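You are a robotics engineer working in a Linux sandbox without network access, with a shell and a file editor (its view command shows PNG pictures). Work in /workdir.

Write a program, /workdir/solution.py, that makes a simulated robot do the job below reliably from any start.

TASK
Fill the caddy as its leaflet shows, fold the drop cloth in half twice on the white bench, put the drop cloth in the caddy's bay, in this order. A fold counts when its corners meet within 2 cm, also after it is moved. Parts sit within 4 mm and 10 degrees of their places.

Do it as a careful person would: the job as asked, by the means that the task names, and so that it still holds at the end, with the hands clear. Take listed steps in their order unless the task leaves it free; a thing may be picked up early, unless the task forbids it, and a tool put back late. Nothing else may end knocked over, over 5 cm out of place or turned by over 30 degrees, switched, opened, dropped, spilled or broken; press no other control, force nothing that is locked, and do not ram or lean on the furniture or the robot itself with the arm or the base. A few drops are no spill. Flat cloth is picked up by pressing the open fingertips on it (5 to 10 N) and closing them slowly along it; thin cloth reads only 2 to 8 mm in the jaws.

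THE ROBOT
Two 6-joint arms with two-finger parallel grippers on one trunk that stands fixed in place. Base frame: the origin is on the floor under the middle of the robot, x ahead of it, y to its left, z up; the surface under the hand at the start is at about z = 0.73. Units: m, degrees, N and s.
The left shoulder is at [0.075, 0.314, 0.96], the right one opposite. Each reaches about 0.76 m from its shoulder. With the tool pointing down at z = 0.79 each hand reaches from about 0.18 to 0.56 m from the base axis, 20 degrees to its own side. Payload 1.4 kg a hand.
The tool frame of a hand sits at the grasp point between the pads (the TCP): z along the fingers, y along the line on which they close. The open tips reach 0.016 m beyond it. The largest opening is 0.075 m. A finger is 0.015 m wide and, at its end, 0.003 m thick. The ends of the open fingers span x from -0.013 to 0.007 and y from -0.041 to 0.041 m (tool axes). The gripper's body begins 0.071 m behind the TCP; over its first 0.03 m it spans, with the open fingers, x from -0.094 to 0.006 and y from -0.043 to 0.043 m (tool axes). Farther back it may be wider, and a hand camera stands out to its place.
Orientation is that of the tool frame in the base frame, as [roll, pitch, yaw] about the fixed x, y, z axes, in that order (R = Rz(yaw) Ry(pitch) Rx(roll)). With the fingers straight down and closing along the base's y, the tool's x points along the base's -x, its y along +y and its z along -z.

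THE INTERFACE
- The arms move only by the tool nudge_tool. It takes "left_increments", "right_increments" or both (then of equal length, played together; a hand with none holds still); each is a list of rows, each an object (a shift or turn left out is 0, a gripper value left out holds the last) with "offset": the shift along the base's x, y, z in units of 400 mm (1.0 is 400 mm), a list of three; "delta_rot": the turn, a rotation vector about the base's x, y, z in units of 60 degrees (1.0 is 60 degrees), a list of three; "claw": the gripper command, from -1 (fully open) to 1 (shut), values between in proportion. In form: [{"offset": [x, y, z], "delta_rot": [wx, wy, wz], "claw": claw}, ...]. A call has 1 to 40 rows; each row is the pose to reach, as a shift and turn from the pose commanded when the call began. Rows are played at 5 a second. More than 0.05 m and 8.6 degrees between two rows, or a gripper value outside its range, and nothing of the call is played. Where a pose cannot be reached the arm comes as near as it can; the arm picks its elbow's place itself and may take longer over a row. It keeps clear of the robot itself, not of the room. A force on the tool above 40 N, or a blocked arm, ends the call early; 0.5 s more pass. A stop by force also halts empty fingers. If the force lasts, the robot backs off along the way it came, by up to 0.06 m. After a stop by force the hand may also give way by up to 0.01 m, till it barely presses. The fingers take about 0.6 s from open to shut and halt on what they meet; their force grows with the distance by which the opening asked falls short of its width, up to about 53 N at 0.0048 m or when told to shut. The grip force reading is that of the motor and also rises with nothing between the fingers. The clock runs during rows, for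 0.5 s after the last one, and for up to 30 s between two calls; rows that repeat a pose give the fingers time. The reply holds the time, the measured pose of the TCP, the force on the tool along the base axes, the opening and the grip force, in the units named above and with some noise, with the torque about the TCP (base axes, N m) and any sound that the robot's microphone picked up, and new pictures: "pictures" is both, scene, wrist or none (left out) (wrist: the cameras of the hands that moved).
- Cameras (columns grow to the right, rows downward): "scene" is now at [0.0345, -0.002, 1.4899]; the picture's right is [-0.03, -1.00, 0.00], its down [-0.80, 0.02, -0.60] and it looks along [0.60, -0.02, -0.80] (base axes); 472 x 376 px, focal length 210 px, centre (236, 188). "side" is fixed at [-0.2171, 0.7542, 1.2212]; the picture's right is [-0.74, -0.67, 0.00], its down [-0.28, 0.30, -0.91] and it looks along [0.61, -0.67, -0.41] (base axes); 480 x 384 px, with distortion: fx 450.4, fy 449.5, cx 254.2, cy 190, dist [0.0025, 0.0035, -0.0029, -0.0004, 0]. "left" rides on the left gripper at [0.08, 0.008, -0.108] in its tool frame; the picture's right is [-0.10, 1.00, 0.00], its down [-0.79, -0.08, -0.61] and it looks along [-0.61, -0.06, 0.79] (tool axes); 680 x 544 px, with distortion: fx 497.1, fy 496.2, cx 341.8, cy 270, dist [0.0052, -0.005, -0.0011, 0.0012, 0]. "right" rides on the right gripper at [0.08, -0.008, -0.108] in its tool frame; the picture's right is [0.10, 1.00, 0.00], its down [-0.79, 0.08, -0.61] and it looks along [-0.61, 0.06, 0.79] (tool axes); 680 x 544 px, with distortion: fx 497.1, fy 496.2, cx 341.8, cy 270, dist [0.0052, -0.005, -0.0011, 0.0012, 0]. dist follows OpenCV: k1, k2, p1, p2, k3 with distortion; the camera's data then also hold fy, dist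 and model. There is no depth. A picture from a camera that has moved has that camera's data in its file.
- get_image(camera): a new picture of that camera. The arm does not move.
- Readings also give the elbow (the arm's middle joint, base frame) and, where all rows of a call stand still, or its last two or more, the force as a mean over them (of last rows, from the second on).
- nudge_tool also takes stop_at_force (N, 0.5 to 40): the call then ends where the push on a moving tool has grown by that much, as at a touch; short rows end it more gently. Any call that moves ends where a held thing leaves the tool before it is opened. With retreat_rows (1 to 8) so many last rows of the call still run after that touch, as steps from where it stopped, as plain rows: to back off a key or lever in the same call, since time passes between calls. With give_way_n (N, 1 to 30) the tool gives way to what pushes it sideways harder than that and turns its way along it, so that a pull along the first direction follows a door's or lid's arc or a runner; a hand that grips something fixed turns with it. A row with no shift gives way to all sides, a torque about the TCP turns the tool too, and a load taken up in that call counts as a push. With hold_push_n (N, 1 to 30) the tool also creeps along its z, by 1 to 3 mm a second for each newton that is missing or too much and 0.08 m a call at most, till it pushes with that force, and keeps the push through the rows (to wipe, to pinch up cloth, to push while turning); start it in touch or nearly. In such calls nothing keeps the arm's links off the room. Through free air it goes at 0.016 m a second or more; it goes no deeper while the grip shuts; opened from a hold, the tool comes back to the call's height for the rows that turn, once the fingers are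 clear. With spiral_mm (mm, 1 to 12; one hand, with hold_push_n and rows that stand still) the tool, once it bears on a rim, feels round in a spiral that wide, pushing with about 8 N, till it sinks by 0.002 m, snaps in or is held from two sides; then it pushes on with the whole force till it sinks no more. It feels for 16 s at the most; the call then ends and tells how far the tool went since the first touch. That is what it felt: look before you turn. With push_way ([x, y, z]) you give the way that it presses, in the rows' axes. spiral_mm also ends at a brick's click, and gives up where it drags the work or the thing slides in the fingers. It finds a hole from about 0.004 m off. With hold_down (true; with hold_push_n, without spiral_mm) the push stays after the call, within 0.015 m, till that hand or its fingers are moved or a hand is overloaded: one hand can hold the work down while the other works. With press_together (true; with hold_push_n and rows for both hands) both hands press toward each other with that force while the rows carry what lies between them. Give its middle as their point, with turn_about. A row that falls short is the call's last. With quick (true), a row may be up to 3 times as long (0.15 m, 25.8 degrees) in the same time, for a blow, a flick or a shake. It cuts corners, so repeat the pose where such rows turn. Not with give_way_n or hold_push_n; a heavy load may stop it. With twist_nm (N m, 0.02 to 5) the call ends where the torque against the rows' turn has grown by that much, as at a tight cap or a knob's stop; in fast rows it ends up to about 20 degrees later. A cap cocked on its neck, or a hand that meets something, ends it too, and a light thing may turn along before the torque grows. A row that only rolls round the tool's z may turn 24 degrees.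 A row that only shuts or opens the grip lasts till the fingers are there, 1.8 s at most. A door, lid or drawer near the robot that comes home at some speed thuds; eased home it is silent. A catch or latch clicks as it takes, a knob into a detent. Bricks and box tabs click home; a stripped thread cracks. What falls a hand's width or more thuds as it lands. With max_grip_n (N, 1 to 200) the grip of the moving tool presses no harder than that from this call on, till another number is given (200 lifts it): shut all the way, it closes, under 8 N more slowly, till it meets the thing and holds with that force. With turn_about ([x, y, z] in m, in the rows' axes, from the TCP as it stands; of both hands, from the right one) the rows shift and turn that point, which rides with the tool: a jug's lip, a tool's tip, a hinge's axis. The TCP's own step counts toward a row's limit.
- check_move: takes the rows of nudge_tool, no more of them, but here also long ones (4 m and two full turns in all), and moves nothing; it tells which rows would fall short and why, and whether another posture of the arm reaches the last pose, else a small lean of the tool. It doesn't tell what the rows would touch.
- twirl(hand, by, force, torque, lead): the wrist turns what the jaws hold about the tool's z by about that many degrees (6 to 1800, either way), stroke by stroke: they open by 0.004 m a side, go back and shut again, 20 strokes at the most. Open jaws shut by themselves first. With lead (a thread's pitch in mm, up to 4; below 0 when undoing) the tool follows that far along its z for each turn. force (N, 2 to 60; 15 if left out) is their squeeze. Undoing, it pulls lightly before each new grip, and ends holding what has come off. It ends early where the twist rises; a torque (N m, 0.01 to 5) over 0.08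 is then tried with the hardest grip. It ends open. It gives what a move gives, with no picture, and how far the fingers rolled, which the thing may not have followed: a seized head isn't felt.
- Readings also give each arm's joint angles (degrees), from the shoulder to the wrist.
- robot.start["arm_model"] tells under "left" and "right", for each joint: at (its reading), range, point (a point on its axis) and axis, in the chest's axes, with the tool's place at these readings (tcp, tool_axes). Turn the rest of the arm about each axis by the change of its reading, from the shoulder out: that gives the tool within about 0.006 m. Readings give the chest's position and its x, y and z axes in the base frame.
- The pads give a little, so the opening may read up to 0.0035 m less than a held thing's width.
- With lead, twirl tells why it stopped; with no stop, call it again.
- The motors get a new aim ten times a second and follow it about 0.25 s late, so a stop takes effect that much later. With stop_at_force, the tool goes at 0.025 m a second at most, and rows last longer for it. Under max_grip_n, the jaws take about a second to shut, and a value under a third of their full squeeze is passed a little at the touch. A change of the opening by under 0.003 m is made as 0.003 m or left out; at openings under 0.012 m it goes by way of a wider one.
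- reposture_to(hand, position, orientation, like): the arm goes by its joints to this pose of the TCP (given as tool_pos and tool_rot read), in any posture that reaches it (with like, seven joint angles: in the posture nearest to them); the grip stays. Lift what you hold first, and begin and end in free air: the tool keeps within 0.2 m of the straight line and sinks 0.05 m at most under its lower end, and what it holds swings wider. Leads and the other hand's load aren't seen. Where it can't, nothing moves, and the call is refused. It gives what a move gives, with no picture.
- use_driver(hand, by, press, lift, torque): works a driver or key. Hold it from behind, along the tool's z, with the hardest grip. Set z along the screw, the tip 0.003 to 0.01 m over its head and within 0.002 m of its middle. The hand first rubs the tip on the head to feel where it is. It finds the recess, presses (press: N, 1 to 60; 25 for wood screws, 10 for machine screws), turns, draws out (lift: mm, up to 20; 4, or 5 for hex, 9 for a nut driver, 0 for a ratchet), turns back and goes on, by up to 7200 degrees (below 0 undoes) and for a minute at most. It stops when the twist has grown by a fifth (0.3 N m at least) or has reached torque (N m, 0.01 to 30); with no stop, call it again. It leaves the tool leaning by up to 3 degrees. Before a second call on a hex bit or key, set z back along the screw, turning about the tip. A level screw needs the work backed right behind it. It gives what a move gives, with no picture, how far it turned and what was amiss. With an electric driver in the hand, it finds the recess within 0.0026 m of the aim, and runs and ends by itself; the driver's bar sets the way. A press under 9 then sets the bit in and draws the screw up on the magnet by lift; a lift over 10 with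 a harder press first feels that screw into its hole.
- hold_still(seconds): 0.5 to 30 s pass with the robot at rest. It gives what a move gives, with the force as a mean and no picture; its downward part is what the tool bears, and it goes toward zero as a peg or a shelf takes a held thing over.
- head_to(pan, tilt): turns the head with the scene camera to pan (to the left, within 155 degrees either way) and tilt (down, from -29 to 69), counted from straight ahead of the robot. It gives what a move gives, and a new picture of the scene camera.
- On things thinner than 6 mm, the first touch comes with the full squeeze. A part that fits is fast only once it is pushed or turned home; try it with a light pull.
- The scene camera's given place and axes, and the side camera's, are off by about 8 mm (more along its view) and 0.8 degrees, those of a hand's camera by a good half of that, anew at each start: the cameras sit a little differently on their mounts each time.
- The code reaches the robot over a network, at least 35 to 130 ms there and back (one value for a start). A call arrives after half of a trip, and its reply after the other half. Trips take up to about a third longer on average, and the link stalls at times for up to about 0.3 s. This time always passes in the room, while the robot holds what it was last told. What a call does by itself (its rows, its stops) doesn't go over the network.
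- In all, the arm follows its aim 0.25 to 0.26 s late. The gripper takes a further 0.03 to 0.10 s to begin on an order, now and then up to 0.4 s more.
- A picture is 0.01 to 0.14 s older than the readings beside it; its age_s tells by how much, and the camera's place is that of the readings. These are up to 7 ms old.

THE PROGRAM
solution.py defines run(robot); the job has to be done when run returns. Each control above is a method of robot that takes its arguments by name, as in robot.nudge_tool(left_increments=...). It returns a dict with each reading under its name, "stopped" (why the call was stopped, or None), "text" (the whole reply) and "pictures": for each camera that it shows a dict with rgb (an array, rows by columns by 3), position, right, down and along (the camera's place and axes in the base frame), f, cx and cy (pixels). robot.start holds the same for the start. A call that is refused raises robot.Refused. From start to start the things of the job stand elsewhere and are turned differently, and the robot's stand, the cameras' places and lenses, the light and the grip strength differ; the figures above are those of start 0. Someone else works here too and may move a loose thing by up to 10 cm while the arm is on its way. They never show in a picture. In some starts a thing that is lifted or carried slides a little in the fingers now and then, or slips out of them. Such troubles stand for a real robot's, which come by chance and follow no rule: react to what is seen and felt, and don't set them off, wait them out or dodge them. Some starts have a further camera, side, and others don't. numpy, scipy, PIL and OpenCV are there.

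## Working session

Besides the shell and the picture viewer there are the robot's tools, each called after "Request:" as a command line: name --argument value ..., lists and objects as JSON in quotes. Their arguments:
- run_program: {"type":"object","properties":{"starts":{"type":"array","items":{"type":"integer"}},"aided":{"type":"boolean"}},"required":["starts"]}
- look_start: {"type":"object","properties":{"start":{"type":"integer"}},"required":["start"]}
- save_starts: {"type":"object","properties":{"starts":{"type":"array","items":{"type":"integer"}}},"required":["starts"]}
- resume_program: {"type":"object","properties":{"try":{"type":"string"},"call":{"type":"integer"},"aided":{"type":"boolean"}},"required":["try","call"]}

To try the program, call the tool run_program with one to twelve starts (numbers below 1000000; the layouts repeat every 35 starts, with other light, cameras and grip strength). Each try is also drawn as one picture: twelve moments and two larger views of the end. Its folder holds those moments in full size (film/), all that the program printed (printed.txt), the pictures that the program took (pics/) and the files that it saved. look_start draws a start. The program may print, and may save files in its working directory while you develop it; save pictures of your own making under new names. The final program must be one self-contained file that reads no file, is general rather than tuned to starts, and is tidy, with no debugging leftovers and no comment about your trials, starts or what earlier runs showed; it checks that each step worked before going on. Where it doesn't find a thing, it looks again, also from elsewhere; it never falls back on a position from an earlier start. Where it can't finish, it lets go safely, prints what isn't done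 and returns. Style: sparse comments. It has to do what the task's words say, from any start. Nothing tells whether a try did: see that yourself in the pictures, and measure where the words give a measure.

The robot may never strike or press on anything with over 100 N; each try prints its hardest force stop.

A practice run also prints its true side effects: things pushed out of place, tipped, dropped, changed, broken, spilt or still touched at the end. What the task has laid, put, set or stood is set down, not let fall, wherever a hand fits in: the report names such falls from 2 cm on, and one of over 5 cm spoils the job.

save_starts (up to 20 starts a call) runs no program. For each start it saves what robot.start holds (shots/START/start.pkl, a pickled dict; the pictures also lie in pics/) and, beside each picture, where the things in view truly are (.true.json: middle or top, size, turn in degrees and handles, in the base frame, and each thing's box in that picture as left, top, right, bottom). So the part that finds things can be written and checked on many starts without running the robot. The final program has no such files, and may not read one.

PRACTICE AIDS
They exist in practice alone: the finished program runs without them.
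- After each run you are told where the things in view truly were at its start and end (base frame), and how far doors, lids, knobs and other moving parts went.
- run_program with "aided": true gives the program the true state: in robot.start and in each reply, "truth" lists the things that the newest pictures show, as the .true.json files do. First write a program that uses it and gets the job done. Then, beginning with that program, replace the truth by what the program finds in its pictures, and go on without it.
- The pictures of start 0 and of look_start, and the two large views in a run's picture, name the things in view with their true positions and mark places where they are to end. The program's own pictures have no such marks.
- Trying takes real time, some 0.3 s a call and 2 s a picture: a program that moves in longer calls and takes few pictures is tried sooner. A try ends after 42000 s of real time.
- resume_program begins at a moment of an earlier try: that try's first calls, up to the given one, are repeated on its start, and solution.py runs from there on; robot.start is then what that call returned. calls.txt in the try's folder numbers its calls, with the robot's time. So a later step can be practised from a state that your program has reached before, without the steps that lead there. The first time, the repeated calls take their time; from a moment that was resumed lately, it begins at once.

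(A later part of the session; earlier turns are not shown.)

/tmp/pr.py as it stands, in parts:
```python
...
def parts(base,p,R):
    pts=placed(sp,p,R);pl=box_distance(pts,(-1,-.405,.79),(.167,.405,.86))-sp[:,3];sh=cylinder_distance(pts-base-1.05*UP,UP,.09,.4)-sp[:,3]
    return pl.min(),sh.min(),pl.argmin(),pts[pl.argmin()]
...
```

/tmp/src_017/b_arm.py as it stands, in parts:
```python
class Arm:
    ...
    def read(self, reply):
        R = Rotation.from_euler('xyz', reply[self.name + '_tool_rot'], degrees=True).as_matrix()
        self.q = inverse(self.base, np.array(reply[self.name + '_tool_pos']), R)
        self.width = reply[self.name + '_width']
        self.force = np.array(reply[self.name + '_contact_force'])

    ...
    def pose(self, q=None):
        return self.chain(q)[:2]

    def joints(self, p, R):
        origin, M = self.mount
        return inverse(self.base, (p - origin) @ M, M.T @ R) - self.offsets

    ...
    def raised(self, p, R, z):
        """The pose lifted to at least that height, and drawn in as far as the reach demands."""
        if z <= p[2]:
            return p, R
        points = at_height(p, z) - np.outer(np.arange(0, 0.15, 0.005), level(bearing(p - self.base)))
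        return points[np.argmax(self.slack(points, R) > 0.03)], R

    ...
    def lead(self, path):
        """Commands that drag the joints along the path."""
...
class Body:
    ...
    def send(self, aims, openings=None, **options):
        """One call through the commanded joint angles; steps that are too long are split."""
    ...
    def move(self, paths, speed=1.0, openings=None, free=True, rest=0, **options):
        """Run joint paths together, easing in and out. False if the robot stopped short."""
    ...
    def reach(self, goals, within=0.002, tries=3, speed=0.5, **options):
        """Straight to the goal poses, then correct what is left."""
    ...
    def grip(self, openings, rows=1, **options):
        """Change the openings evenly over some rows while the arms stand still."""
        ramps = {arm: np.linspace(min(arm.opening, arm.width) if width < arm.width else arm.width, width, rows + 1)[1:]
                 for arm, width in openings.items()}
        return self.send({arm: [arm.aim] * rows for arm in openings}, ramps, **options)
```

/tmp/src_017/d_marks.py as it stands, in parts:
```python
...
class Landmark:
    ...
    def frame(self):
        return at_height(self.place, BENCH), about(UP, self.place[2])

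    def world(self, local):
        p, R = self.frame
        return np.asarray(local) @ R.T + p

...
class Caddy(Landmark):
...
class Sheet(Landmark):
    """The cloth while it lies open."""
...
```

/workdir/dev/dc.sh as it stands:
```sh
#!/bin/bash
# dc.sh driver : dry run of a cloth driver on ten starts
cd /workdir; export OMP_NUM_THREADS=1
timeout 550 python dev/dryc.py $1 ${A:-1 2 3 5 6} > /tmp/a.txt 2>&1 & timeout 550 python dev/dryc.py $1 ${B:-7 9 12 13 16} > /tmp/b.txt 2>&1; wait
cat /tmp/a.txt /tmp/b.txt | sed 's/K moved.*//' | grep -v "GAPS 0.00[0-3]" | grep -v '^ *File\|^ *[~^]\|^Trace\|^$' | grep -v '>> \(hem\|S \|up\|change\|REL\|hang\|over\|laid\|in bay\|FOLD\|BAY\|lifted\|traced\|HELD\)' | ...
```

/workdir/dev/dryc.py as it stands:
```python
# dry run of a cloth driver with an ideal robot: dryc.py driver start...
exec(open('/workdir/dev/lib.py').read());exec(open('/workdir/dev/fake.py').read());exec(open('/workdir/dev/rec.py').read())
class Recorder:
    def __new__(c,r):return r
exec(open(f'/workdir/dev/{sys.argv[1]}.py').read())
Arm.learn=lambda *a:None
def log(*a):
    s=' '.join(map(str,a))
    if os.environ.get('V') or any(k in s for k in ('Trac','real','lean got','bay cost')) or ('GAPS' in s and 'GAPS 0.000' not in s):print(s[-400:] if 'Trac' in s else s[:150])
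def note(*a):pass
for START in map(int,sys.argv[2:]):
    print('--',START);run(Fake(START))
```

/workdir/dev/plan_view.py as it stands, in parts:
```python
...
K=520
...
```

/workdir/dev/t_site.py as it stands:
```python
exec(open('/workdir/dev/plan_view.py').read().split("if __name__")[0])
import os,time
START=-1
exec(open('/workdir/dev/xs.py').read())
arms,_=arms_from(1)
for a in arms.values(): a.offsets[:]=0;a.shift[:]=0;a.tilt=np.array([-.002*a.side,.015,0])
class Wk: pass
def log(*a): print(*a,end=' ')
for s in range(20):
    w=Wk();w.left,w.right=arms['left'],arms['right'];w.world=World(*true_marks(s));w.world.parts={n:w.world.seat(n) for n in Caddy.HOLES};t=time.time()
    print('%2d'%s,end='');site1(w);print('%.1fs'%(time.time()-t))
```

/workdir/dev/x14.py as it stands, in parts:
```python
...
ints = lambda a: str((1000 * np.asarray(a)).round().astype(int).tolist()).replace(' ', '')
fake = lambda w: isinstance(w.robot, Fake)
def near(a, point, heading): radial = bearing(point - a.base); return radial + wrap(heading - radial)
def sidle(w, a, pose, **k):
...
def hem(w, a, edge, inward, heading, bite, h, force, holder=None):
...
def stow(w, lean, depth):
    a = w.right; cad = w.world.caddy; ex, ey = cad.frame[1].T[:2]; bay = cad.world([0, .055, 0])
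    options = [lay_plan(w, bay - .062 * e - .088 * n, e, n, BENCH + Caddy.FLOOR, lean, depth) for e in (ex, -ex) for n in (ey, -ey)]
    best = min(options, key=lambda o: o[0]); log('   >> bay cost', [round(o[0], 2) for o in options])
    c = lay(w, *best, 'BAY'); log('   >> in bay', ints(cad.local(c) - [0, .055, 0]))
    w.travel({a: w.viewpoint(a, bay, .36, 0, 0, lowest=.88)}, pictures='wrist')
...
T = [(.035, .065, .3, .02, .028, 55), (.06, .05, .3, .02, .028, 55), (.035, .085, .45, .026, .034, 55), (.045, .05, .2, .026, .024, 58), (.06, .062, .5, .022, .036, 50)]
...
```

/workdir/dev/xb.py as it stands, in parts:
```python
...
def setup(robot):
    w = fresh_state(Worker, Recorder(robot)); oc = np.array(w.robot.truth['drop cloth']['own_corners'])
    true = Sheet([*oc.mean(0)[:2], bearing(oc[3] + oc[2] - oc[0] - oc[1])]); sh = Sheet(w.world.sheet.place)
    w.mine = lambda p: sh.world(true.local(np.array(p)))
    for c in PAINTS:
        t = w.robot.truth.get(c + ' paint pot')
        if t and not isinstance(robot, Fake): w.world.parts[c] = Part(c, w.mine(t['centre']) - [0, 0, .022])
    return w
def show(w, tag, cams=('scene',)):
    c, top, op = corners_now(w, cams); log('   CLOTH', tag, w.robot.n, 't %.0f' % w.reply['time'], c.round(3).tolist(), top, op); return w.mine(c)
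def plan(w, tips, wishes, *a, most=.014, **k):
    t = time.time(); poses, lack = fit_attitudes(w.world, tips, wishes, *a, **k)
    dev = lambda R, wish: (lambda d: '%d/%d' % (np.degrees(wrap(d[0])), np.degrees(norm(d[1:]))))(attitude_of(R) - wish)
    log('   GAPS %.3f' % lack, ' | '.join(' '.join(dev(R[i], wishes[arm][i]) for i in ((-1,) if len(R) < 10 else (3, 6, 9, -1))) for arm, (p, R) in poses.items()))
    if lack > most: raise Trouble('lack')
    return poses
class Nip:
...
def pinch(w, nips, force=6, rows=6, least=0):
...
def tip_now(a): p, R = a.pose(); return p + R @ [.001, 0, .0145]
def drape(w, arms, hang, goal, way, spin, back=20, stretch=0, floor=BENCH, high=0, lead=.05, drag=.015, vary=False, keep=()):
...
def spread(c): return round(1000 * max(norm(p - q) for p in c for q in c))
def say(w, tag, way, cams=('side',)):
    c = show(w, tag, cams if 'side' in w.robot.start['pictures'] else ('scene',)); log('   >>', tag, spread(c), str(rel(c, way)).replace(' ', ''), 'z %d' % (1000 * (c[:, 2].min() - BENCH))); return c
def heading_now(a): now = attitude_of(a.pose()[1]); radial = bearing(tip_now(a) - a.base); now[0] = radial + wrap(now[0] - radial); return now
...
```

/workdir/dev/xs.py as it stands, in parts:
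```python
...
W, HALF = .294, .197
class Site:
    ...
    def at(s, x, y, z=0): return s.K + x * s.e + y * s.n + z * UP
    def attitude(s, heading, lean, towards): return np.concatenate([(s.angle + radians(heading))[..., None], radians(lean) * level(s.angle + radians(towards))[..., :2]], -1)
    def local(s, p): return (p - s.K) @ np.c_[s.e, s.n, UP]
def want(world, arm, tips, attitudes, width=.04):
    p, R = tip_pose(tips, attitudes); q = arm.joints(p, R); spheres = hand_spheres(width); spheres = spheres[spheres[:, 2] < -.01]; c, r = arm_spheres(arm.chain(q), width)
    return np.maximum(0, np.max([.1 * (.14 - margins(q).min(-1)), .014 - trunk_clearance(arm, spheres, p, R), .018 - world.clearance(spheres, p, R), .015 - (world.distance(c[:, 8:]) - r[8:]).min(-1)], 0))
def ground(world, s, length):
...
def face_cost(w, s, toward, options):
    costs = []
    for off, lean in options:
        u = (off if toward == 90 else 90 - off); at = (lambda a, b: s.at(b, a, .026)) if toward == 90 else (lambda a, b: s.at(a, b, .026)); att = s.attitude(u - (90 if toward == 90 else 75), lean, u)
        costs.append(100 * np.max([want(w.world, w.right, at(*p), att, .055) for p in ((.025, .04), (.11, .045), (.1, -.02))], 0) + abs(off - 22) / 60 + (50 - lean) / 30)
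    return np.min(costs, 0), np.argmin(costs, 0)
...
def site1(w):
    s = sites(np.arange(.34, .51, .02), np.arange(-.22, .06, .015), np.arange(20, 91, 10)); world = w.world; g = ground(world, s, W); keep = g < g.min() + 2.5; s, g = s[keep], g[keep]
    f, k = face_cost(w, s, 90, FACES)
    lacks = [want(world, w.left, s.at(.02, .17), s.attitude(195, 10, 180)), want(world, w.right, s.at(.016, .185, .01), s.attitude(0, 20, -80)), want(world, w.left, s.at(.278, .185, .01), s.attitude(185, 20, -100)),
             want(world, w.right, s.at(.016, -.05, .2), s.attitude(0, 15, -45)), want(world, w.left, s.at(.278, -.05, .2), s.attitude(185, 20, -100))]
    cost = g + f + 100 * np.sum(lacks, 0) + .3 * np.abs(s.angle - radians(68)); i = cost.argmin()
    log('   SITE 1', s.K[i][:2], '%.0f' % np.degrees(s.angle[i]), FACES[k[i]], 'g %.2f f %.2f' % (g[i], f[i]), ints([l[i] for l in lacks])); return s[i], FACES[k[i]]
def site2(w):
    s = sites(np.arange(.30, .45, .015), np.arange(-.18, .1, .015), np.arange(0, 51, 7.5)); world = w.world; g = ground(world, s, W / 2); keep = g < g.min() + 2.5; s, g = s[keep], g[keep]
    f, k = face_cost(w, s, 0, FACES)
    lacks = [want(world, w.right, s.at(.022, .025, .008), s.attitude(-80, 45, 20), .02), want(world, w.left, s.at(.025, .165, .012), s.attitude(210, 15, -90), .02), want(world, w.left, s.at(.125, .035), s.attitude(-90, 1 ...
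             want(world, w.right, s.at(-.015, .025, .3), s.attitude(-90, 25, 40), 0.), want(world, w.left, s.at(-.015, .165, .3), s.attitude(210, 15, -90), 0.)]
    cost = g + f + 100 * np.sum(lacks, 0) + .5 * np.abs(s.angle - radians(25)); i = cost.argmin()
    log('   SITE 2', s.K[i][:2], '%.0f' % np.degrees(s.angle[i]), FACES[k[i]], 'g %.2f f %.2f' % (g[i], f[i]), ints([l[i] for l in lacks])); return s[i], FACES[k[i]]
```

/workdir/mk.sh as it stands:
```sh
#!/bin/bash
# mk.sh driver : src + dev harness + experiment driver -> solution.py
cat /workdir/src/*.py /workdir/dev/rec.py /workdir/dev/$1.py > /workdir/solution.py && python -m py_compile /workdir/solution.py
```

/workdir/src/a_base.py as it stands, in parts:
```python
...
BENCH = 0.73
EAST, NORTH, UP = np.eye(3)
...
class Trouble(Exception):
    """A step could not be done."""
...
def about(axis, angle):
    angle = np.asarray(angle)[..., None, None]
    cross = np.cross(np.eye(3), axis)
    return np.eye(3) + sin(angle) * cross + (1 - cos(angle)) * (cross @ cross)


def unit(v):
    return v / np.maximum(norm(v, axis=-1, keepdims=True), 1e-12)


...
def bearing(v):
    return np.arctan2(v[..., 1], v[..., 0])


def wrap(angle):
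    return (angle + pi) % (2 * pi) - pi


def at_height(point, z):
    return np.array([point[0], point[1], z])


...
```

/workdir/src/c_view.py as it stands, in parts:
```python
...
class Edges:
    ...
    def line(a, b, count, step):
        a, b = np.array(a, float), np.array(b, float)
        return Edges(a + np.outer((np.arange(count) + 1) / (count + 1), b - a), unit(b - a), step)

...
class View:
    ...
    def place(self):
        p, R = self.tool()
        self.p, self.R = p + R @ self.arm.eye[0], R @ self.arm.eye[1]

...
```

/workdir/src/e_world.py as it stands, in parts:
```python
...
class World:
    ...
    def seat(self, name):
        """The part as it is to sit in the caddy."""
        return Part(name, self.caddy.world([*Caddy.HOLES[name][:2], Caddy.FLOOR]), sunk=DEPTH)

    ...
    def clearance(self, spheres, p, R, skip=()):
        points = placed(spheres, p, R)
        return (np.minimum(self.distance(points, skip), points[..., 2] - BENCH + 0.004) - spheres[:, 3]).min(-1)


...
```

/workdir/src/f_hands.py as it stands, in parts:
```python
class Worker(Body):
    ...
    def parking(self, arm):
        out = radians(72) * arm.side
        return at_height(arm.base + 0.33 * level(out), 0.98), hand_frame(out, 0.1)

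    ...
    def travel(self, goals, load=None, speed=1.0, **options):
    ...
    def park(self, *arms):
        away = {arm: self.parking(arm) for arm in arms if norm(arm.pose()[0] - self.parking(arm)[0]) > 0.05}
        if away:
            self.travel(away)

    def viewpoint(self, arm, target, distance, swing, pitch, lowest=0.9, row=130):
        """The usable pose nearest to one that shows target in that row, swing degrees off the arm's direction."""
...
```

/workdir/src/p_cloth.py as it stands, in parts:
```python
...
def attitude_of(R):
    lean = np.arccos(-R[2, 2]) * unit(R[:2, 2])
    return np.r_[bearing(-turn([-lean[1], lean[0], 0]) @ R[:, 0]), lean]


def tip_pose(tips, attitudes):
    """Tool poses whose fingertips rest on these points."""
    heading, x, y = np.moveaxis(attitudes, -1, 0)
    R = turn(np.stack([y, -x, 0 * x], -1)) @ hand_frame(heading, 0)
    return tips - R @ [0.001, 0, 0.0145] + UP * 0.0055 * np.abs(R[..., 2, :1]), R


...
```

View /tmp/s.png

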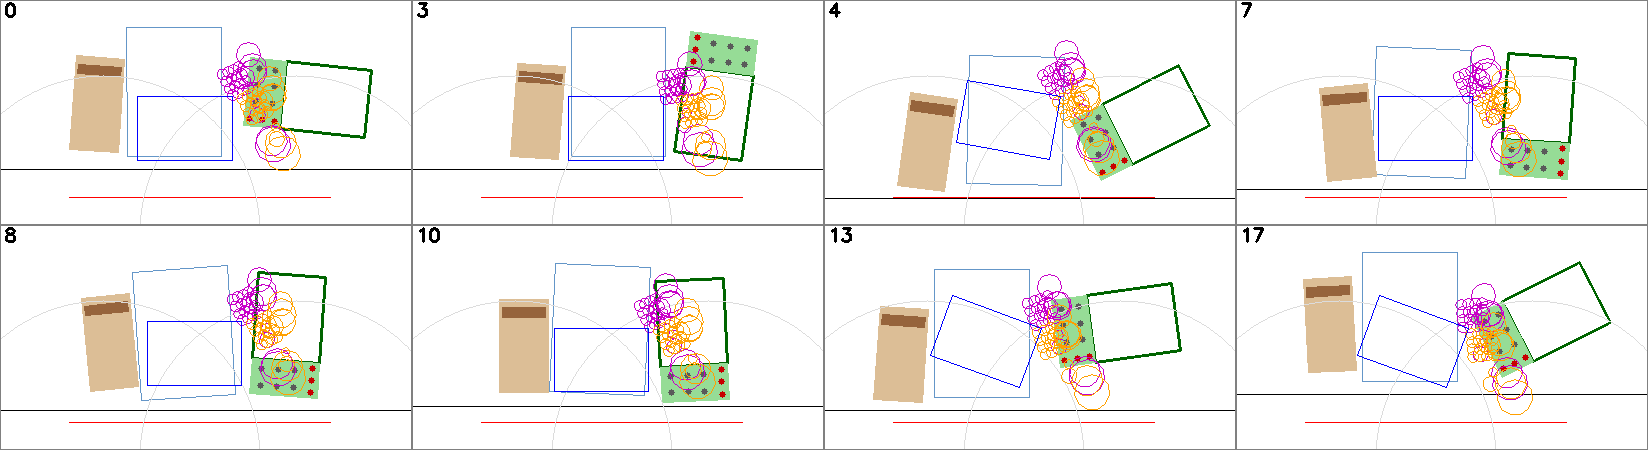

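```bash
cd /workdir && python - <<'EOF'
s=open('dev/xs.py').read()
s=s.replace("at = (lambda a, b: s.at(b, a, .026)) if toward == 90 else (lambda a, b: s.at(a, b, .026))","at = (lambda a, b, z: s.at(b, a, z)) if toward == 90 else s.at")
s=s.replace("costs.append(100 * np.max([want(w.world, w.right, at(*p), att, .055) for p in ((.025, .04), (.11, .045), (.1, -.02))], 0)","costs.append(250 * np.max([want(w.world, w.right, at(*p), att, .055) for p in ((.03, .04, .026), (.13, .05, .026), (.12, .012, .034))], 0)")
s=s.replace("keep = g < g.min() + 2.5","keep = g < g.min() + 2").replace("np.arange(.34, .51, .02), np.arange(-.22, .06, .015), np.arange(20, 91, 10)","np.arange(.38, .51, .02), np.arange(-.22, .06, .015), np.arange(40, 91, 10)").replace(".018 - world.clearance(spheres, p, R), .015 - (",".016 - world.clearance(spheres, p, R), .012 - (")
open('dev/xs.py','w').write(s)
EOF
OMP_NUM_THREADS=1 python dev/t_site.py
cat > dev/x15.py <<'EOF'
exec(open('/workdir/dev/xs.py').read())
def first(w, S):
    sh = w.world.sheet; hx, hy = Sheet.HALF; ex, ey = sh.frame[1].T[:2]; w.park(*w.arms)
    pinch(w, [Nip(a, sh.world([0, a.side * (hy - .016), .001]), bearing(-a.side * ey), .042, 15) for a in w.arms])
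    drape(w, w.arms, hx - .014, S.at(W / 2, .182), S.n, S.angle - pi / 2 - sh.place[2], 25, lead=.04, drag=.03)
    c = show(w, 'FOLD1', ('side', 'scene')); log('   >> FOLD1 L,R', ints([S.local(c[0]) - S.local(c[3]), S.local(c[1]) - S.local(c[2])]), 'K', ints(S.local(c[[1, 2]].mean(0))), ints(S.local(c[[0, 3]].mean(0))))
    if fake(w): return S
    if max(norm(c[0] - c[3]), norm(c[1] - c[2])) > .04: raise Trouble('fold 1 too bad')
    return Site(at_height(c[[1, 2]].mean(0), BENCH), bearing(c[0] + c[3] - c[1] - c[2]))
def face(w, K, toward, inward, length, which, option, bite, height, pull, depth, opening, side, twist):
    """The left hand lifts the edge at its far end; the right one slides under it and takes the corner K."""
    a, b = w.right, w.left; off, lean = radians(option); u = cos(off) * inward + sin(off) * toward; far = K + length * toward; axes = np.c_[inward, toward, UP]; mirror = np.cross(inward, toward)[2] > 0
    w.travel({a: w.viewpoint(a, K, .26, 0, 10, lowest=.86) or w.parking(a)}, pictures='wrist'); note(w, 'LOOK', a); w.park(a)
    inset = next((x for x in np.arange(.02, .065, .005) if norm((far + x * inward - (bite / 2) * toward - b.base)[:2]) < .478), .065)
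    hem(w, b, far + inset * inward, -toward, bearing(-inward) + radians(twist), bite, .005, 6); P = tip_now(b); L = (P - K) @ toward
    top = P + height * UP + .3 * height * inward - pull * height * toward; E = top - .9 * inset * inward; sag = (1 - np.sqrt(max(0, 1 - ((height - .012) / L) ** 2))) * L
    K2 = K + max(0, sag - pull * height) * toward; along = unit((E - K2) * [1, 1, 0]); across = unit(inward - (inward @ along) * along); heading = bearing(u) - radians(90 if mirror else 75)
    end = K2 + side * along + depth * across + .006 * UP; entry = K2 + ((E - K2) @ along - .012) * along + (depth + .004) * across + .006 * UP
    lower = np.array([entry - .07 * u + .045 * UP, entry - .042 * u + .008 * UP, entry, end]); now = heading_now(b); wish = attitude(near(a, K, heading), lean, bearing(u))
    def up(R): return R[..., 1] * np.sign(R[..., 2, 1:2]) * opening / 2
    tips = {a: lower + up(tip_pose(end, wish)[1]), b: np.array([P, top, top, top])}
    wishes = {a: [wish] * 4, b: [now] + [np.r_[now[0], -.5 * inward[:2] - .3 * toward[:2]]] * 3}
    weights = np.array([[[1, 1, 1], [1.5, 2, 2], [2, 3, 3], [2, 3, 3]], [[10] * 3] + [[1, .4, .4]] * 3]); poses = plan(w, tips, wishes, weights, opening, most=.02)
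    poses[a] = tip_pose(lower + up(poses[a][1]), np.array([attitude_of(R) for R in poses[a][1]])); at = lambda h, i: (poses[h][0][i], poses[h][1][i]); low = lambda: tip_now(a) - up(a.pose()[1]) * a.width / opening
    w.move({b: b.line([at(b, 2)])}, .35); c = show(w, 'lifted', ('side',)); log('   >> lifted', (bite, height, pull), 'L', ints(L), 'w', b.width, ints((c[which] - K2) @ axes))
    sidle(w, a, at(a, 0), openings={a: opening}); w.reach({a: at(a, 1)}, .003, tries=2, pictures='both')
    w.move({a: a.line([at(a, 2)])}, .3, pictures='wrist'); note(w, 'entered', a); w.move({a: a.line([at(a, 3)])}, .2, pictures='wrist'); note(w, 'traced', a)
    c = show(w, 'traced', ('side',)); p, R = a.pose(); log('   >> traced', (depth, side), 'lean %.0f' % np.degrees(np.arccos(-R[2, 2])), 'tip', ints((low() - end) @ axes), ints((c[which] - low()) @ axes))
    widths = np.linspace(a.width, 0, 6)[1:]; w.send({a: a.lead(a.joints(p - np.outer((a.width - widths) / opening, up(R)), R))}, {a: widths}); w.grip({a: 0}, 2, pictures='wrist'); note(w, 'gripped', a)
    c = show(w, 'held', ('side',)); log('   >> HELD', spread(c[which]), 'w', a.width, ints((c[which] - tip_now(a)) @ a.pose()[1]))
    if a.width < .0012: raise Trouble('empty')
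    return L - side
def second(w, S1, S, span, option, lean, height, depth, side, twist):
    a, b = w.right, w.left; over = .012; spin = S.angle - S1.angle; e, n = S1.e, S1.n; tips = {h: tip_now(h) for h in (a, b)}; mid = (tips[a] + tips[b]) / 2; off = radians(option[0]); ways, wishes = {}, {}
    for h, s, end in ((a, 0, depth), (b, 1, .026)):
        L = W - end + .004; at = lambda x, z: S.at(x, side + s * span, z); rest = L - W / 2 - over; goal = S.at(-.015, side + span / 2); apart = (s - .5) * span * n
        keys = [tips[h]] + [at_height(mid + t * (goal - mid) + about(UP, spin * t) @ apart, BENCH + f * (L + .03)) + k * e for t, f, k in ((0, .33, .03), (.2, .62, .07), (.6, .92, .05))] + [at(-.015, L + .03), at(-.015, L + .01)]
        keys += [at(.065, L - .03), at(.11, L - .09), at(W / 2 + over + .015, rest + .006)]; z = height if h is a else .012; R = W / 2 + over + .015 - end
        keys += [at(end + R * (1 - t), z + (rest + .006 - z) * (1 - t ** 1.5)) for t in (.25, .5, .75, 1)]; now = heading_now(h); ways[h] = np.array(keys)
        hang = S1.attitude(-85, 22, 55) if h is a else S1.attitude(180 + twist, 18, -110); last = S.attitude(np.degrees(off) - 90, lean, np.degrees(off)) if h is a else S.attitude(180 + twist, 15, -60)
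        spun = lambda att, angle: np.r_[att[0] + angle, (about(UP, angle) @ [*att[1:], 0])[:2]]; hang[0] = now[0] + wrap(hang[0] - now[0]); final = spun(hang, spin); last[0] = final[0] + wrap(last[0] - final[0])
        wishes[h] = np.array([now] + [spun(now + f * (hang - now), spin * t) for t, f in ((0, .4), (.2, .8), (.6, 1))] + [final + t * (last - final) for t in (0, 0, 0, 0, 0, .2, .5, .8, 1)])
    weights = np.full((13, 3), .4); weights[:, 0] = .8; weights[0] = 10; weights[-1] = 2, 1, 1; poses = plan(w, ways, wishes, weights, 0., most=.025); start = 1; shift = 0
    for last, speed in ((5, .5), (9, .35), (11, .35), (13, .3)):
        w.move({h: h.line([(p[i] + shift * (1, .7)[i == 11], R[i]) for i in range(start, last)]) for h, (p, R) in poses.items()}, speed, rest=2 * (last == 5), pictures='both' if last != 13 else 'wrist'); note(w, 'S %d' % last); start = last
        c = show(w, 'S', ('side',)); log('   >> S', last, ints(S.local(c)), 'w', a.width, b.width, 'tips', ints([S.local(tip_now(h)) for h in (a, b)]))
        if last == 11 and not fake(w): shift = np.clip((c[0] + c[3]) / 2 - S.K, -.04, .04) * [1, 1, 0]
    w.grip({b: .024}, 2); p, R = b.pose(); w.move({b: b.line([(p - .02 * R[:, 2] + .01 * S.n, R), b.raised(p + .02 * S.n, R, p[2] + .07)])}, .4)
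    w.grip({a: .014}, 2); p, R = a.pose(); u = unit(R[:, 2] * [1, 1, 0]); w.move({a: a.line([(p - .028 * u + .006 * UP, R), (p - .04 * u + .04 * UP, R)])}, .3, pictures='wrist')
    c = say(w, f'FOLD2 lean {np.degrees(np.arccos(-R[2, 2])):.0f}', S.e)
    if fake(w): return S
    if spread(c) > 55: raise Trouble('too bad')
    return Site(at_height(c.mean(0), BENCH), S.angle)
V = [dict(f=(.035, .07, .35, .022, .055, .024), lean=50, t=(.05, .06, .3, .022, .055, .022)), dict(f=(.045, .085, .45, .026, .06, .026), lean=40, t=(.06, .07, .45, .026, .06, .026))]
def run(robot):
    w = setup(robot); t0 = time.time(); w.robot.head_to(pan=0, tilt=60); v = V[START in (2, 5, 8, 13, 16)]; twist = 15
    for name in Caddy.HOLES: w.world.parts['seat', name] = w.world.seat(name)
    try:
        (S1, o1), (S2, o2) = site1(w), site2(w); S1 = first(w, S1)
        span = face(w, S1.K, S1.n, S1.e, HALF, [1, 2], o1, *v['f'], twist)
        S2 = second(w, S1, S2, span - .004, o1, v['lean'], .011, v['f'][3], v['f'][5], twist); w.park(w.left)
        face(w, S2.K, S2.e, S2.n, .145, [0, 1, 2, 3], o2, *v['t'], 0); b = w.left
        w.grip({b: .03}, 2); p, R = b.pose(); w.move({b: b.line([(p - .03 * R[:, 2] + .02 * UP + .02 * S2.n, R)])}, .5); w.park(b); stow(w, 45, v['t'][3])
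    except Exception: log(traceback.format_exc()); print('ERR')
    finally: log('real %.0f sim %.0f' % (time.time() - t0, w.reply['time']))
EOF
A="1 2 3 5 7" B="8 12 13 15 16" dev/dc.sh x15
```

```text
 0   SITE 1 [ 0.46  -0.055] 80 (25, 40) g 1.27 f 0.38 [0,0,7,0,0] 1.1s
 1   SITE 1 [ 0.46  -0.205] 80 (25, 50) g 0.00 f 0.05 [0,0,0,0,0] 1.1s
 2   SITE 1 [ 0.46  -0.175] 80 (25, 50) g 0.00 f 0.05 [0,0,0,0,0] 1.7s
 3   SITE 1 [ 0.48 -0.13] 90 (25, 40) g 0.44 f 0.38 [0,0,0,0,0] 0.6s
 4   SITE 1 [ 0.46  -0.115] 80 (25, 40) g 0.00 f 0.38 [0,0,0,0,0] 1.1s
 5   SITE 1 [ 0.46  -0.055] 80 (25, 50) g 0.00 f 0.05 [0,0,0,0,0] 1.9s
 6   SITE 1 [ 0.48 -0.16] 90 (25, 50) g 0.00 f 0.05 [0,0,0,0,0] 1.0s
 7   SITE 1 [ 0.48  -0.115] 90 (25, 50) g 0.00 f 0.05 [0,0,0,0,0] 1.6s
 8   SITE 1 [ 0.48 -0.1 ] 90 (25, 40) g 0.28 f 1.05 [0,0,0,0,0] 1.3s
 9   SITE 1 [ 0.48 -0.13] 90 (25, 40) g 0.00 f 0.38 [0,0,0,0,0] 1.2s
10   SITE 1 [ 0.46  -0.085] 90 (25, 40) g 0.44 f 1.09 [0,0,3,0,0] 0.8s
11   SITE 1 [ 0.46 -0.13] 80 (25, 50) g 0.00 f 0.05 [0,0,0,0,0] 1.4s
12   SITE 1 [ 0.46  -0.145] 80 (25, 50) g 0.00 f 0.05 [0,0,0,0,0] 1.5s
13   SITE 1 [ 0.46  -0.055] 80 (40, 40) g 0.00 f 0.63 [0,0,0,0,0] 1.4s
14   SITE 1 [ 0.48  -0.145] 90 (25, 50) g 0.00 f 0.05 [0,0,0,0,0] 0.8s
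15   SITE 1 [ 0.46  -0.115] 90 (25, 50) g 0.00 f 0.05 [0,0,0,0,0] 1.1s
16   SITE 1 [ 0.46  -0.175] 80 (25, 50) g 0.00 f 0.05 [0,0,0,0,0] 0.6s
17   SITE 1 [ 0.46 -0.07] 90 (25, 40) g 0.95 f 0.38 [0,0,0,0,0] 0.7s
18   SITE 1 [ 0.48 -0.13] 80 (25, 50) g 0.00 f 0.05 [0,0,0,0,0] 1.2s
19   SITE 1 [ 0.48  -0.115] 80 (25, 50) g 0.00 f 0.05 [0,0,0,0,0] 1.5s

-- 1; GAPS sidle 0.178 back 0.00; GAPS sidle 0.049 back 0.00; GAPS which (np.int64(8), np.int64(0)) (17, 13); GAPS 0.008 0/4 0/2 0/1 0/0 | 0/0 0/0 1/1 0/5; GAPS sidle 0.367 back 0.00; GAPS sidle 0.080 back 0.00; GAPS lay 0.001 flip 1 dev [ 4. -14. 2.] 0.8s; GAPS lay 0.001 flip -1 dev [-1. 20. 12.] 0.4s; GAPS which (np.int64(7), np.int64(11)) (8, 13); GAPS lay 0.085 flip -1 dev [32. 36. 19.] 0.3s; GAPS lay 0.001 flip 1 dev [ 10. 28. -25.] 0.3s; >> bay cost [np.float64(0.38), np.float64(0.5), np.float64(9.77), np.float64(0.89)];real 12 sim 176;
-- 2; GAPS sidle 0.186 back 0.00; GAPS sidle 0.046 back 0.00; GAPS which (np.int64(8), np.int64(0)) (17, 13); GAPS 0.010 1/2 0/1 0/2 0/1 | -1/3 0/1 0/1 0/7; GAPS sidle 0.350 back 0.00; GAPS sidle 0.093 back 0.00; GAPS lay 0.000 flip 1 dev [ 1. -15. -2.] 0.3s; GAPS lay 0.001 flip -1 dev [-34. 37. 28.] 0.6s; GAPS lay 0.001 flip -1 dev [-43. 2. -25.] 0.3s; GAPS lay 0.001 flip 1 dev [ 37. 52. -16.] 0.7s; >> bay cost [np.float64(0.31), np.float64(1.47), np.float64(1.3), np.float64(1.69)];real 15 sim 175;
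-- 3; GAPS sidle 0.178 back 0.00; GAPS which (np.int64(0), np.int64(2)) (17, 4); GAPS 0.012 -1/1 | -2/6; GAPS sidle 0.032 back 0.00; GAPS sidle 0.411 back 0.00; GAPS sidle 0.081 back 0.00; GAPS lay 0.001 flip 1 dev [ 6. 18. -16.] 0.8s; GAPS lay 0.000 flip -1 dev [-17. -8. -13.] 0.3s; GAPS lay 0.001 flip -1 dev [-6. 30. 26.] 0.3s; GAPS lay 0.001 flip 1 dev [26. -4. 26.] 0.4s; >> bay cost [np.float64(0.62), np.float64(0.6), np.float64(0.87), np.float64(0.99)];real 12 sim 177;
-- 5; GAPS sidle 0.251 back 0.00; GAPS which (np.int64(0), np.int64(2)) (17, 4); GAPS 0.005 -3/1 | 10/17; GAPS sidle 0.035 back 0.00; return self.checked(np.vstack(path)); raise Trouble(f'the {self.name} hand cannot reach');Trouble: the right hand cannot reach;ERR;real 12 sim 66;
-- 7; GAPS sidle 0.200 back 0.00; GAPS which (np.int64(0), np.int64(2)) (17, 4); GAPS 0.004 -1/1 | -2/8; GAPS sidle 0.034 back 0.00; GAPS which (np.int64(8), np.int64(0)) (17, 13); GAPS 0.008 -3/5 -1/2 0/0 0/0 | 0/1 0/3 5/7 0/3; GAPS sidle 0.403 back 0.00; GAPS sidle 0.062 back 0.00; GAPS lay 0.001 flip 1 dev [20. -7. 19.] 0.5s; GAPS lay 0.001 flip -1 dev [-17. 31. 15.] 0.8s; GAPS which (np.int64(7), np.int64(11)) (8, 13); GAPS lay 0.028 flip -1 dev [-17. 16. -12.] 0.3s; GAPS lay 0.001 flip 1 dev [ 19. 28. -27.] 0.4s; >> bay cost [np.float64(0.78), np.float64(0.98), np.float64(3.43), np.float64(1.09)];real 19 sim 179;
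-- 8; GAPS sidle 0.217 back 0.00; GAPS sidle 0.031 back 0.00; GAPS sidle 0.431 back 0.00; GAPS sidle 0.076 back 0.00; GAPS lay 0.001 flip 1 dev [26. -6. 22.] 0.8s; GAPS lay 0.001 flip -1 dev [-25. 31. 28.] 0.7s; GAPS lay 0.002 flip -1 dev [-18. -16. -28.] 1.4s; GAPS lay 0.001 flip 1 dev [ 20. 28. -22.] 1.1s; >> bay cost [np.float64(0.94), np.float64(1.25), np.float64(1.03), np.float64(1.06)];real 18 sim 178;
-- 12; GAPS sidle 0.193 back 0.00; GAPS 0.004 -2/2 | 0/7; GAPS sidle 0.040 back 0.00; GAPS which (np.int64(8), np.int64(0)) (17, 13); GAPS 0.008 0/6 0/3 0/1 0/1 | 0/1 2/2 4/3 1/7; GAPS sidle 0.393 back 0.00; GAPS sidle 0.078 back 0.00; GAPS lay 0.001 flip 1 dev [14. -8. 19.] 0.6s; GAPS lay 0.001 flip -1 dev [-37. 41. -5.] 0.3s; GAPS lay 0.001 flip -1 dev [-24. -14. -27.] 1.0s; GAPS lay 0.001 flip 1 dev [ 30. 36. -36.] 0.3s; >> bay cost [np.float64(0.66), np.float64(1.45), np.float64(1.11), np.float64(1.52)];real 14 sim 176;
-- 13; GAPS sidle 0.276 back 0.00; GAPS which (np.int64(0), np.int64(2)) (17, 4); GAPS 0.007 -2/1 | 3/9; GAPS sidle 0.031 back 0.00; return self.checked(np.vstack(path)); raise Trouble(f'the {self.name} hand cannot reach');Trouble: the right hand cannot reach;ERR;real 13 sim 65;
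-- 15; GAPS sidle 0.219 back 0.00; GAPS 0.004 -2/2 | -1/8; GAPS sidle 0.039 back 0.00; GAPS sidle 0.393 back 0.00; GAPS sidle 0.077 back 0.00; GAPS lay 0.001 flip 1 dev [ 3. 0. -14.] 0.2s; GAPS lay 0.002 flip -1 dev [-4. -2. 11.] 0.3s; GAPS lay 0.001 flip -1 dev [ -1. 29. -25.] 0.5s; GAPS which (np.int64(7), np.int64(11)) (8, 13); GAPS lay 0.005 flip 1 dev [-31. -3. 24.] 0.5s; >> bay cost [np.float64(0.35), np.float64(0.42), np.float64(0.78), np.float64(1.43)];real 13 sim 169;
-- 16; GAPS sidle 0.174 back 0.00; GAPS sidle 0.046 back 0.00; GAPS sidle 0.384 back 0.00; GAPS sidle 0.090 back 0.00; GAPS lay 0.001 flip 1 dev [ 7. 25. -23.] 0.3s; GAPS lay 0.000 flip -1 dev [-25. -6. -15.] 0.2s; GAPS lay 0.001 flip -1 dev [-8. 33. 8.] 0.4s; GAPS lay 0.001 flip 1 dev [17. -3. 18.] 0.3s; >> bay cost [np.float64(0.8), np.float64(0.76), np.float64(0.82), np.float64(0.71)];real 15 sim 174;
```

```bash
cd /workdir && sed -i 's/s\[-400:\] if/s[-900:] if/' dev/dryc.py && V=1 OMP_NUM_THREADS=1 python dev/dryc.py x15 5 2>&1 | tail -32
```

```text
   SITE 1 [ 0.48 -0.1 ] 80 (40, 40) g 0.00 f 0.63 [0,0,0,0,0]
   SITE 2 [ 0.36  -0.075] 22 (25, 50) g 0.00 f 0.05 [0,0,0,0,0]
   GAPS 0.000 0/0 | 0/0
   goal [array([0.4585, 0.2555, 0.7467]), array([ 0.4548, -0.0124,  0.7467])] [0.042, 0.042]
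   GAPS 0.000 -2/4 -10/18 -2/7 -1/5 | 2/5 7/12 2/2 1/1
   CLOTH arc 11 t 23 [[0.245, 0.277, 0.731], [0.247, -0.018, 0.731], [0.643, -0.016, 0.731], [0.643, 0.275, 0.731]] 0.741 0.99
   CLOTH arc 12 t 26 [[0.245, 0.277, 0.731], [0.247, -0.018, 0.731], [0.643, -0.016, 0.731], [0.643, 0.275, 0.731]] 0.741 0.99
   CLOTH arc 13 t 28 [[0.245, 0.277, 0.731], [0.247, -0.018, 0.731], [0.643, -0.016, 0.731], [0.643, 0.275, 0.731]] 0.741 0.99
   CLOTH arc 14 t 33 [[0.245, 0.277, 0.731], [0.247, -0.018, 0.731], [0.643, -0.016, 0.731], [0.643, 0.275, 0.731]] 0.741 0.99
   CLOTH FOLD1 16 t 36 [[0.245, 0.277, 0.731], [0.247, -0.018, 0.731], [0.643, -0.016, 0.731], [0.643, 0.275, 0.731]] 0.741 0.99
   >> FOLD1 L,R [[-62,393,0],[-65,391,0]] K [70,38,1] [359,85,1]
   GAPS 0.000 0/0
   GAPS sidle 0.251 back 0.00
   CLOTH hem 26 t 54 [[0.245, 0.277, 0.731], [0.247, -0.018, 0.731], [0.643, -0.016, 0.731], [0.643, 0.275, 0.731]] 0.741 0.99
   >> hem left (0.045, 0.005, 6) w 0.003 slope 2 slid 14 [[-46,296,0],[-73,2,0],[321,-36,0],[350,254,0]]
   GAPS which (np.int64(0), np.int64(2)) (17, 4)
   GAPS 0.005 -3/1 | 10/17
   CLOTH lifted 27 t 59 [[0.245, 0.277, 0.731], [0.247, -0.018, 0.731], [0.643, -0.016, 0.731], [0.643, 0.275, 0.731]] 0.741 0.99
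   >> lifted (0.045, 0.085, 0.45) L 161 w 0.003 [[37,233,1],[102,-158,1]]
   GAPS sidle 0.035 back 0.00
Traceback (most recent call last):
  File "<string>", line 60, in run
  File "<string>", line 27, in face
  File "/workdir/src/b_arm.py", line 84, in line
    return self.checked(np.vstack(path))
           ~~~~~~~~~~~~^^^^^^^^^^^^^^^^^
  File "/workdir/src/b_arm.py", line 93, in checked
    raise Trouble(f'the {self.name} hand cannot reach')
Trouble: the right hand cannot reach

ERR
real 10 sim 66
```

```bash
cd /workdir && sed 's/^    sidle(w, a, at(a, 0), openings={a: opening});/    log(np.degrees(a.joints(*poses[a])).round(), poses[a][0]); sidle(w, a, at(a, 0), openings={a: opening});/' dev/x15.py > dev/xq.py && V=1 OMP_NUM_THREADS=1 python dev/dryc.py xq 5 2>&1 | tail -18 | head -9; sed -n 27p dev/x15.py | cut -c1-100
```

```text
   >> lifted (0.045, 0.085, 0.45) L 161 w 0.003 [[37,233,1],[102,-158,1]]
[[ 21.  72. -48.  81.  46. -12.]
 [ 24.  75. -45.  73.  46.  -5.]
 [ 27.  96. -82.  93.  52.   2.]
 [ 20.  84. -66.  79.  41.  -8.]] [[ 0.4297 -0.0514
   GAPS sidle 0.035 back 0.00
Traceback (most recent call last):
  File "<string>", line 60, in run
  File "<string>", line 27, in face
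    w.move({a: a.line([at(a, 2)])}, .3, pictures='wrist'); note(w, 'entered', a); w.move({a: a.line(
```

```bash
cd /workdir && sed -i 's/log(np.degrees(a.joints(\*poses\[a\])).round(), poses\[a\]\[0\])/log(ints(lower), ints(poses[a][0])); log(np.degrees([attitude_of(R) for R in poses[a][1]]).round().tolist(), np.degrees(wish)); log(ints([P,top,E,K2]))/' dev/xq.py && V=1 OMP_NUM_THREADS=1 python dev/dryc.py xq 5 2>&1 | tail -18 | head -9
```

```text
   CLOTH lifted 27 t 59 [[0.245, 0.277, 0.731], [0.247, -0.018, 0.731], [0.643, -0.016, 0.731], [0.643, 0.275, 0.731]] 0.741 0.99
   >> lifted (0.045, 0.085, 0.45) L 161 w 0.003 [[37,233,1],[102,-158,1]]
[[432,-62,781],[418,-38,744],[397,-1,736],[475,-64,736]] [[430,-51,813],[417,-26,776],[403,10,768],[470,-51,767]]
[[28.0, -26.0, 39.0], [25.0, -27.0, 38.0], [19.0, -34.0, 41.0], [27.0, -19.0, 36.0]] [ 30.    -20.     34.641]
[[330,-19,731],[373,0,816],[369,-18,816],[480,-100,730]]
   GAPS sidle 0.035 back 0.00
Traceback (most recent call last):
  File "<string>", line 60, in run
  File "<string>", line 27, in face
```

```bash
cd /workdir && python - <<'EOF'
s=open('dev/x15.py').read()
s=s.replace("    poses[a] = tip_pose(lower + up(poses[a][1]), np.array([attitude_of(R) for R in poses[a][1]])); at =","    tips[a] = lower + up(poses[a][1]); poses = plan(w, tips, wishes, weights, opening, most=.02); log('   entry', np.degrees([attitude_of(R) - wish for R in poses[a][1]]).round().tolist()); at =")
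open('dev/x15.py','w').write(s)
EOF
sed -i "s/grep -v '>> /grep -v 'GAPS lay\\\\|GAPS which' | grep -v '>> /" dev/dc.sh; A="5 10 19" B="13 3 8" dev/dc.sh x15
```

```text
-- 5; GAPS sidle 0.251 back 0.00; GAPS 0.005 -3/1 | 10/17; GAPS 0.011 2/2 | 12/7; GAPS sidle 0.034 back 0.00; GAPS 0.008 -5/4 -1/1 0/1 0/0 | 2/8 2/3 4/6 0/1; GAPS sidle 0.420 back 0.00; GAPS sidle 0.083 back 0.00; >> bay cost [np.float64(0.91), np.float64(1.13), np.float64(0.92), np.float64(0.37)];real 20 sim 171;
-- 10; GAPS sidle 0.202 back 0.00; GAPS sidle 0.034 back 0.00; GAPS 0.006 -3/4 0/2 0/4 2/4 | 0/1 3/4 8/8 1/4; GAPS sidle 0.418 back 0.00; GAPS 0.005 -5/3 | 1/31; GAPS sidle 0.046 back 0.00; >> bay cost [np.float64(1.26), np.float64(1.18), np.float64(1.34), np.float64(1.11)];real 16 sim 184;
-- 19; GAPS sidle 0.238 back 0.00; GAPS sidle 0.038 back 0.00; GAPS sidle 0.364 back 0.00; GAPS sidle 0.087 back 0.00; >> bay cost [np.float64(3.63), np.float64(1.48), np.float64(3.47), np.float64(0.41)];real 18 sim 171;
-- 13; GAPS sidle 0.276 back 0.00; GAPS 0.007 -2/1 | 3/9; GAPS 0.006 -1/1 | 4/8; GAPS sidle 0.027 back 0.00; GAPS 0.011 -6/9 -7/7 -9/9 -1/5 | 0/1 11/14 16/18 2/5; GAPS sidle 0.471 back 0.00; GAPS sidle 0.043 back 0.00; >> bay cost [np.float64(1.23), np.float64(0.55), np.float64(3.5), np.float64(0.33)];real 21 sim 173;
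-- 3; GAPS sidle 0.178 back 0.00; GAPS 0.012 -1/1 | -2/6; GAPS 0.011 0/1 | -1/6; GAPS sidle 0.031 back 0.00; GAPS sidle 0.411 back 0.00; GAPS sidle 0.082 back 0.00; >> bay cost [np.float64(0.62), np.float64(0.61), np.float64(0.87), np.float64(0.99)];real 14 sim 177;
-- 8; GAPS sidle 0.217 back 0.00; GAPS 0.013 4/3 | 3/12; GAPS sidle 0.034 back 0.00; GAPS sidle 0.431 back 0.00; GAPS sidle 0.077 back 0.00; >> bay cost [np.float64(0.94), np.float64(1.25), np.float64(1.03), np.float64(1.06)];real 20 sim 180;
```

```bash
cd /workdir && ./mk.sh x15
```

```text
(no output)
```

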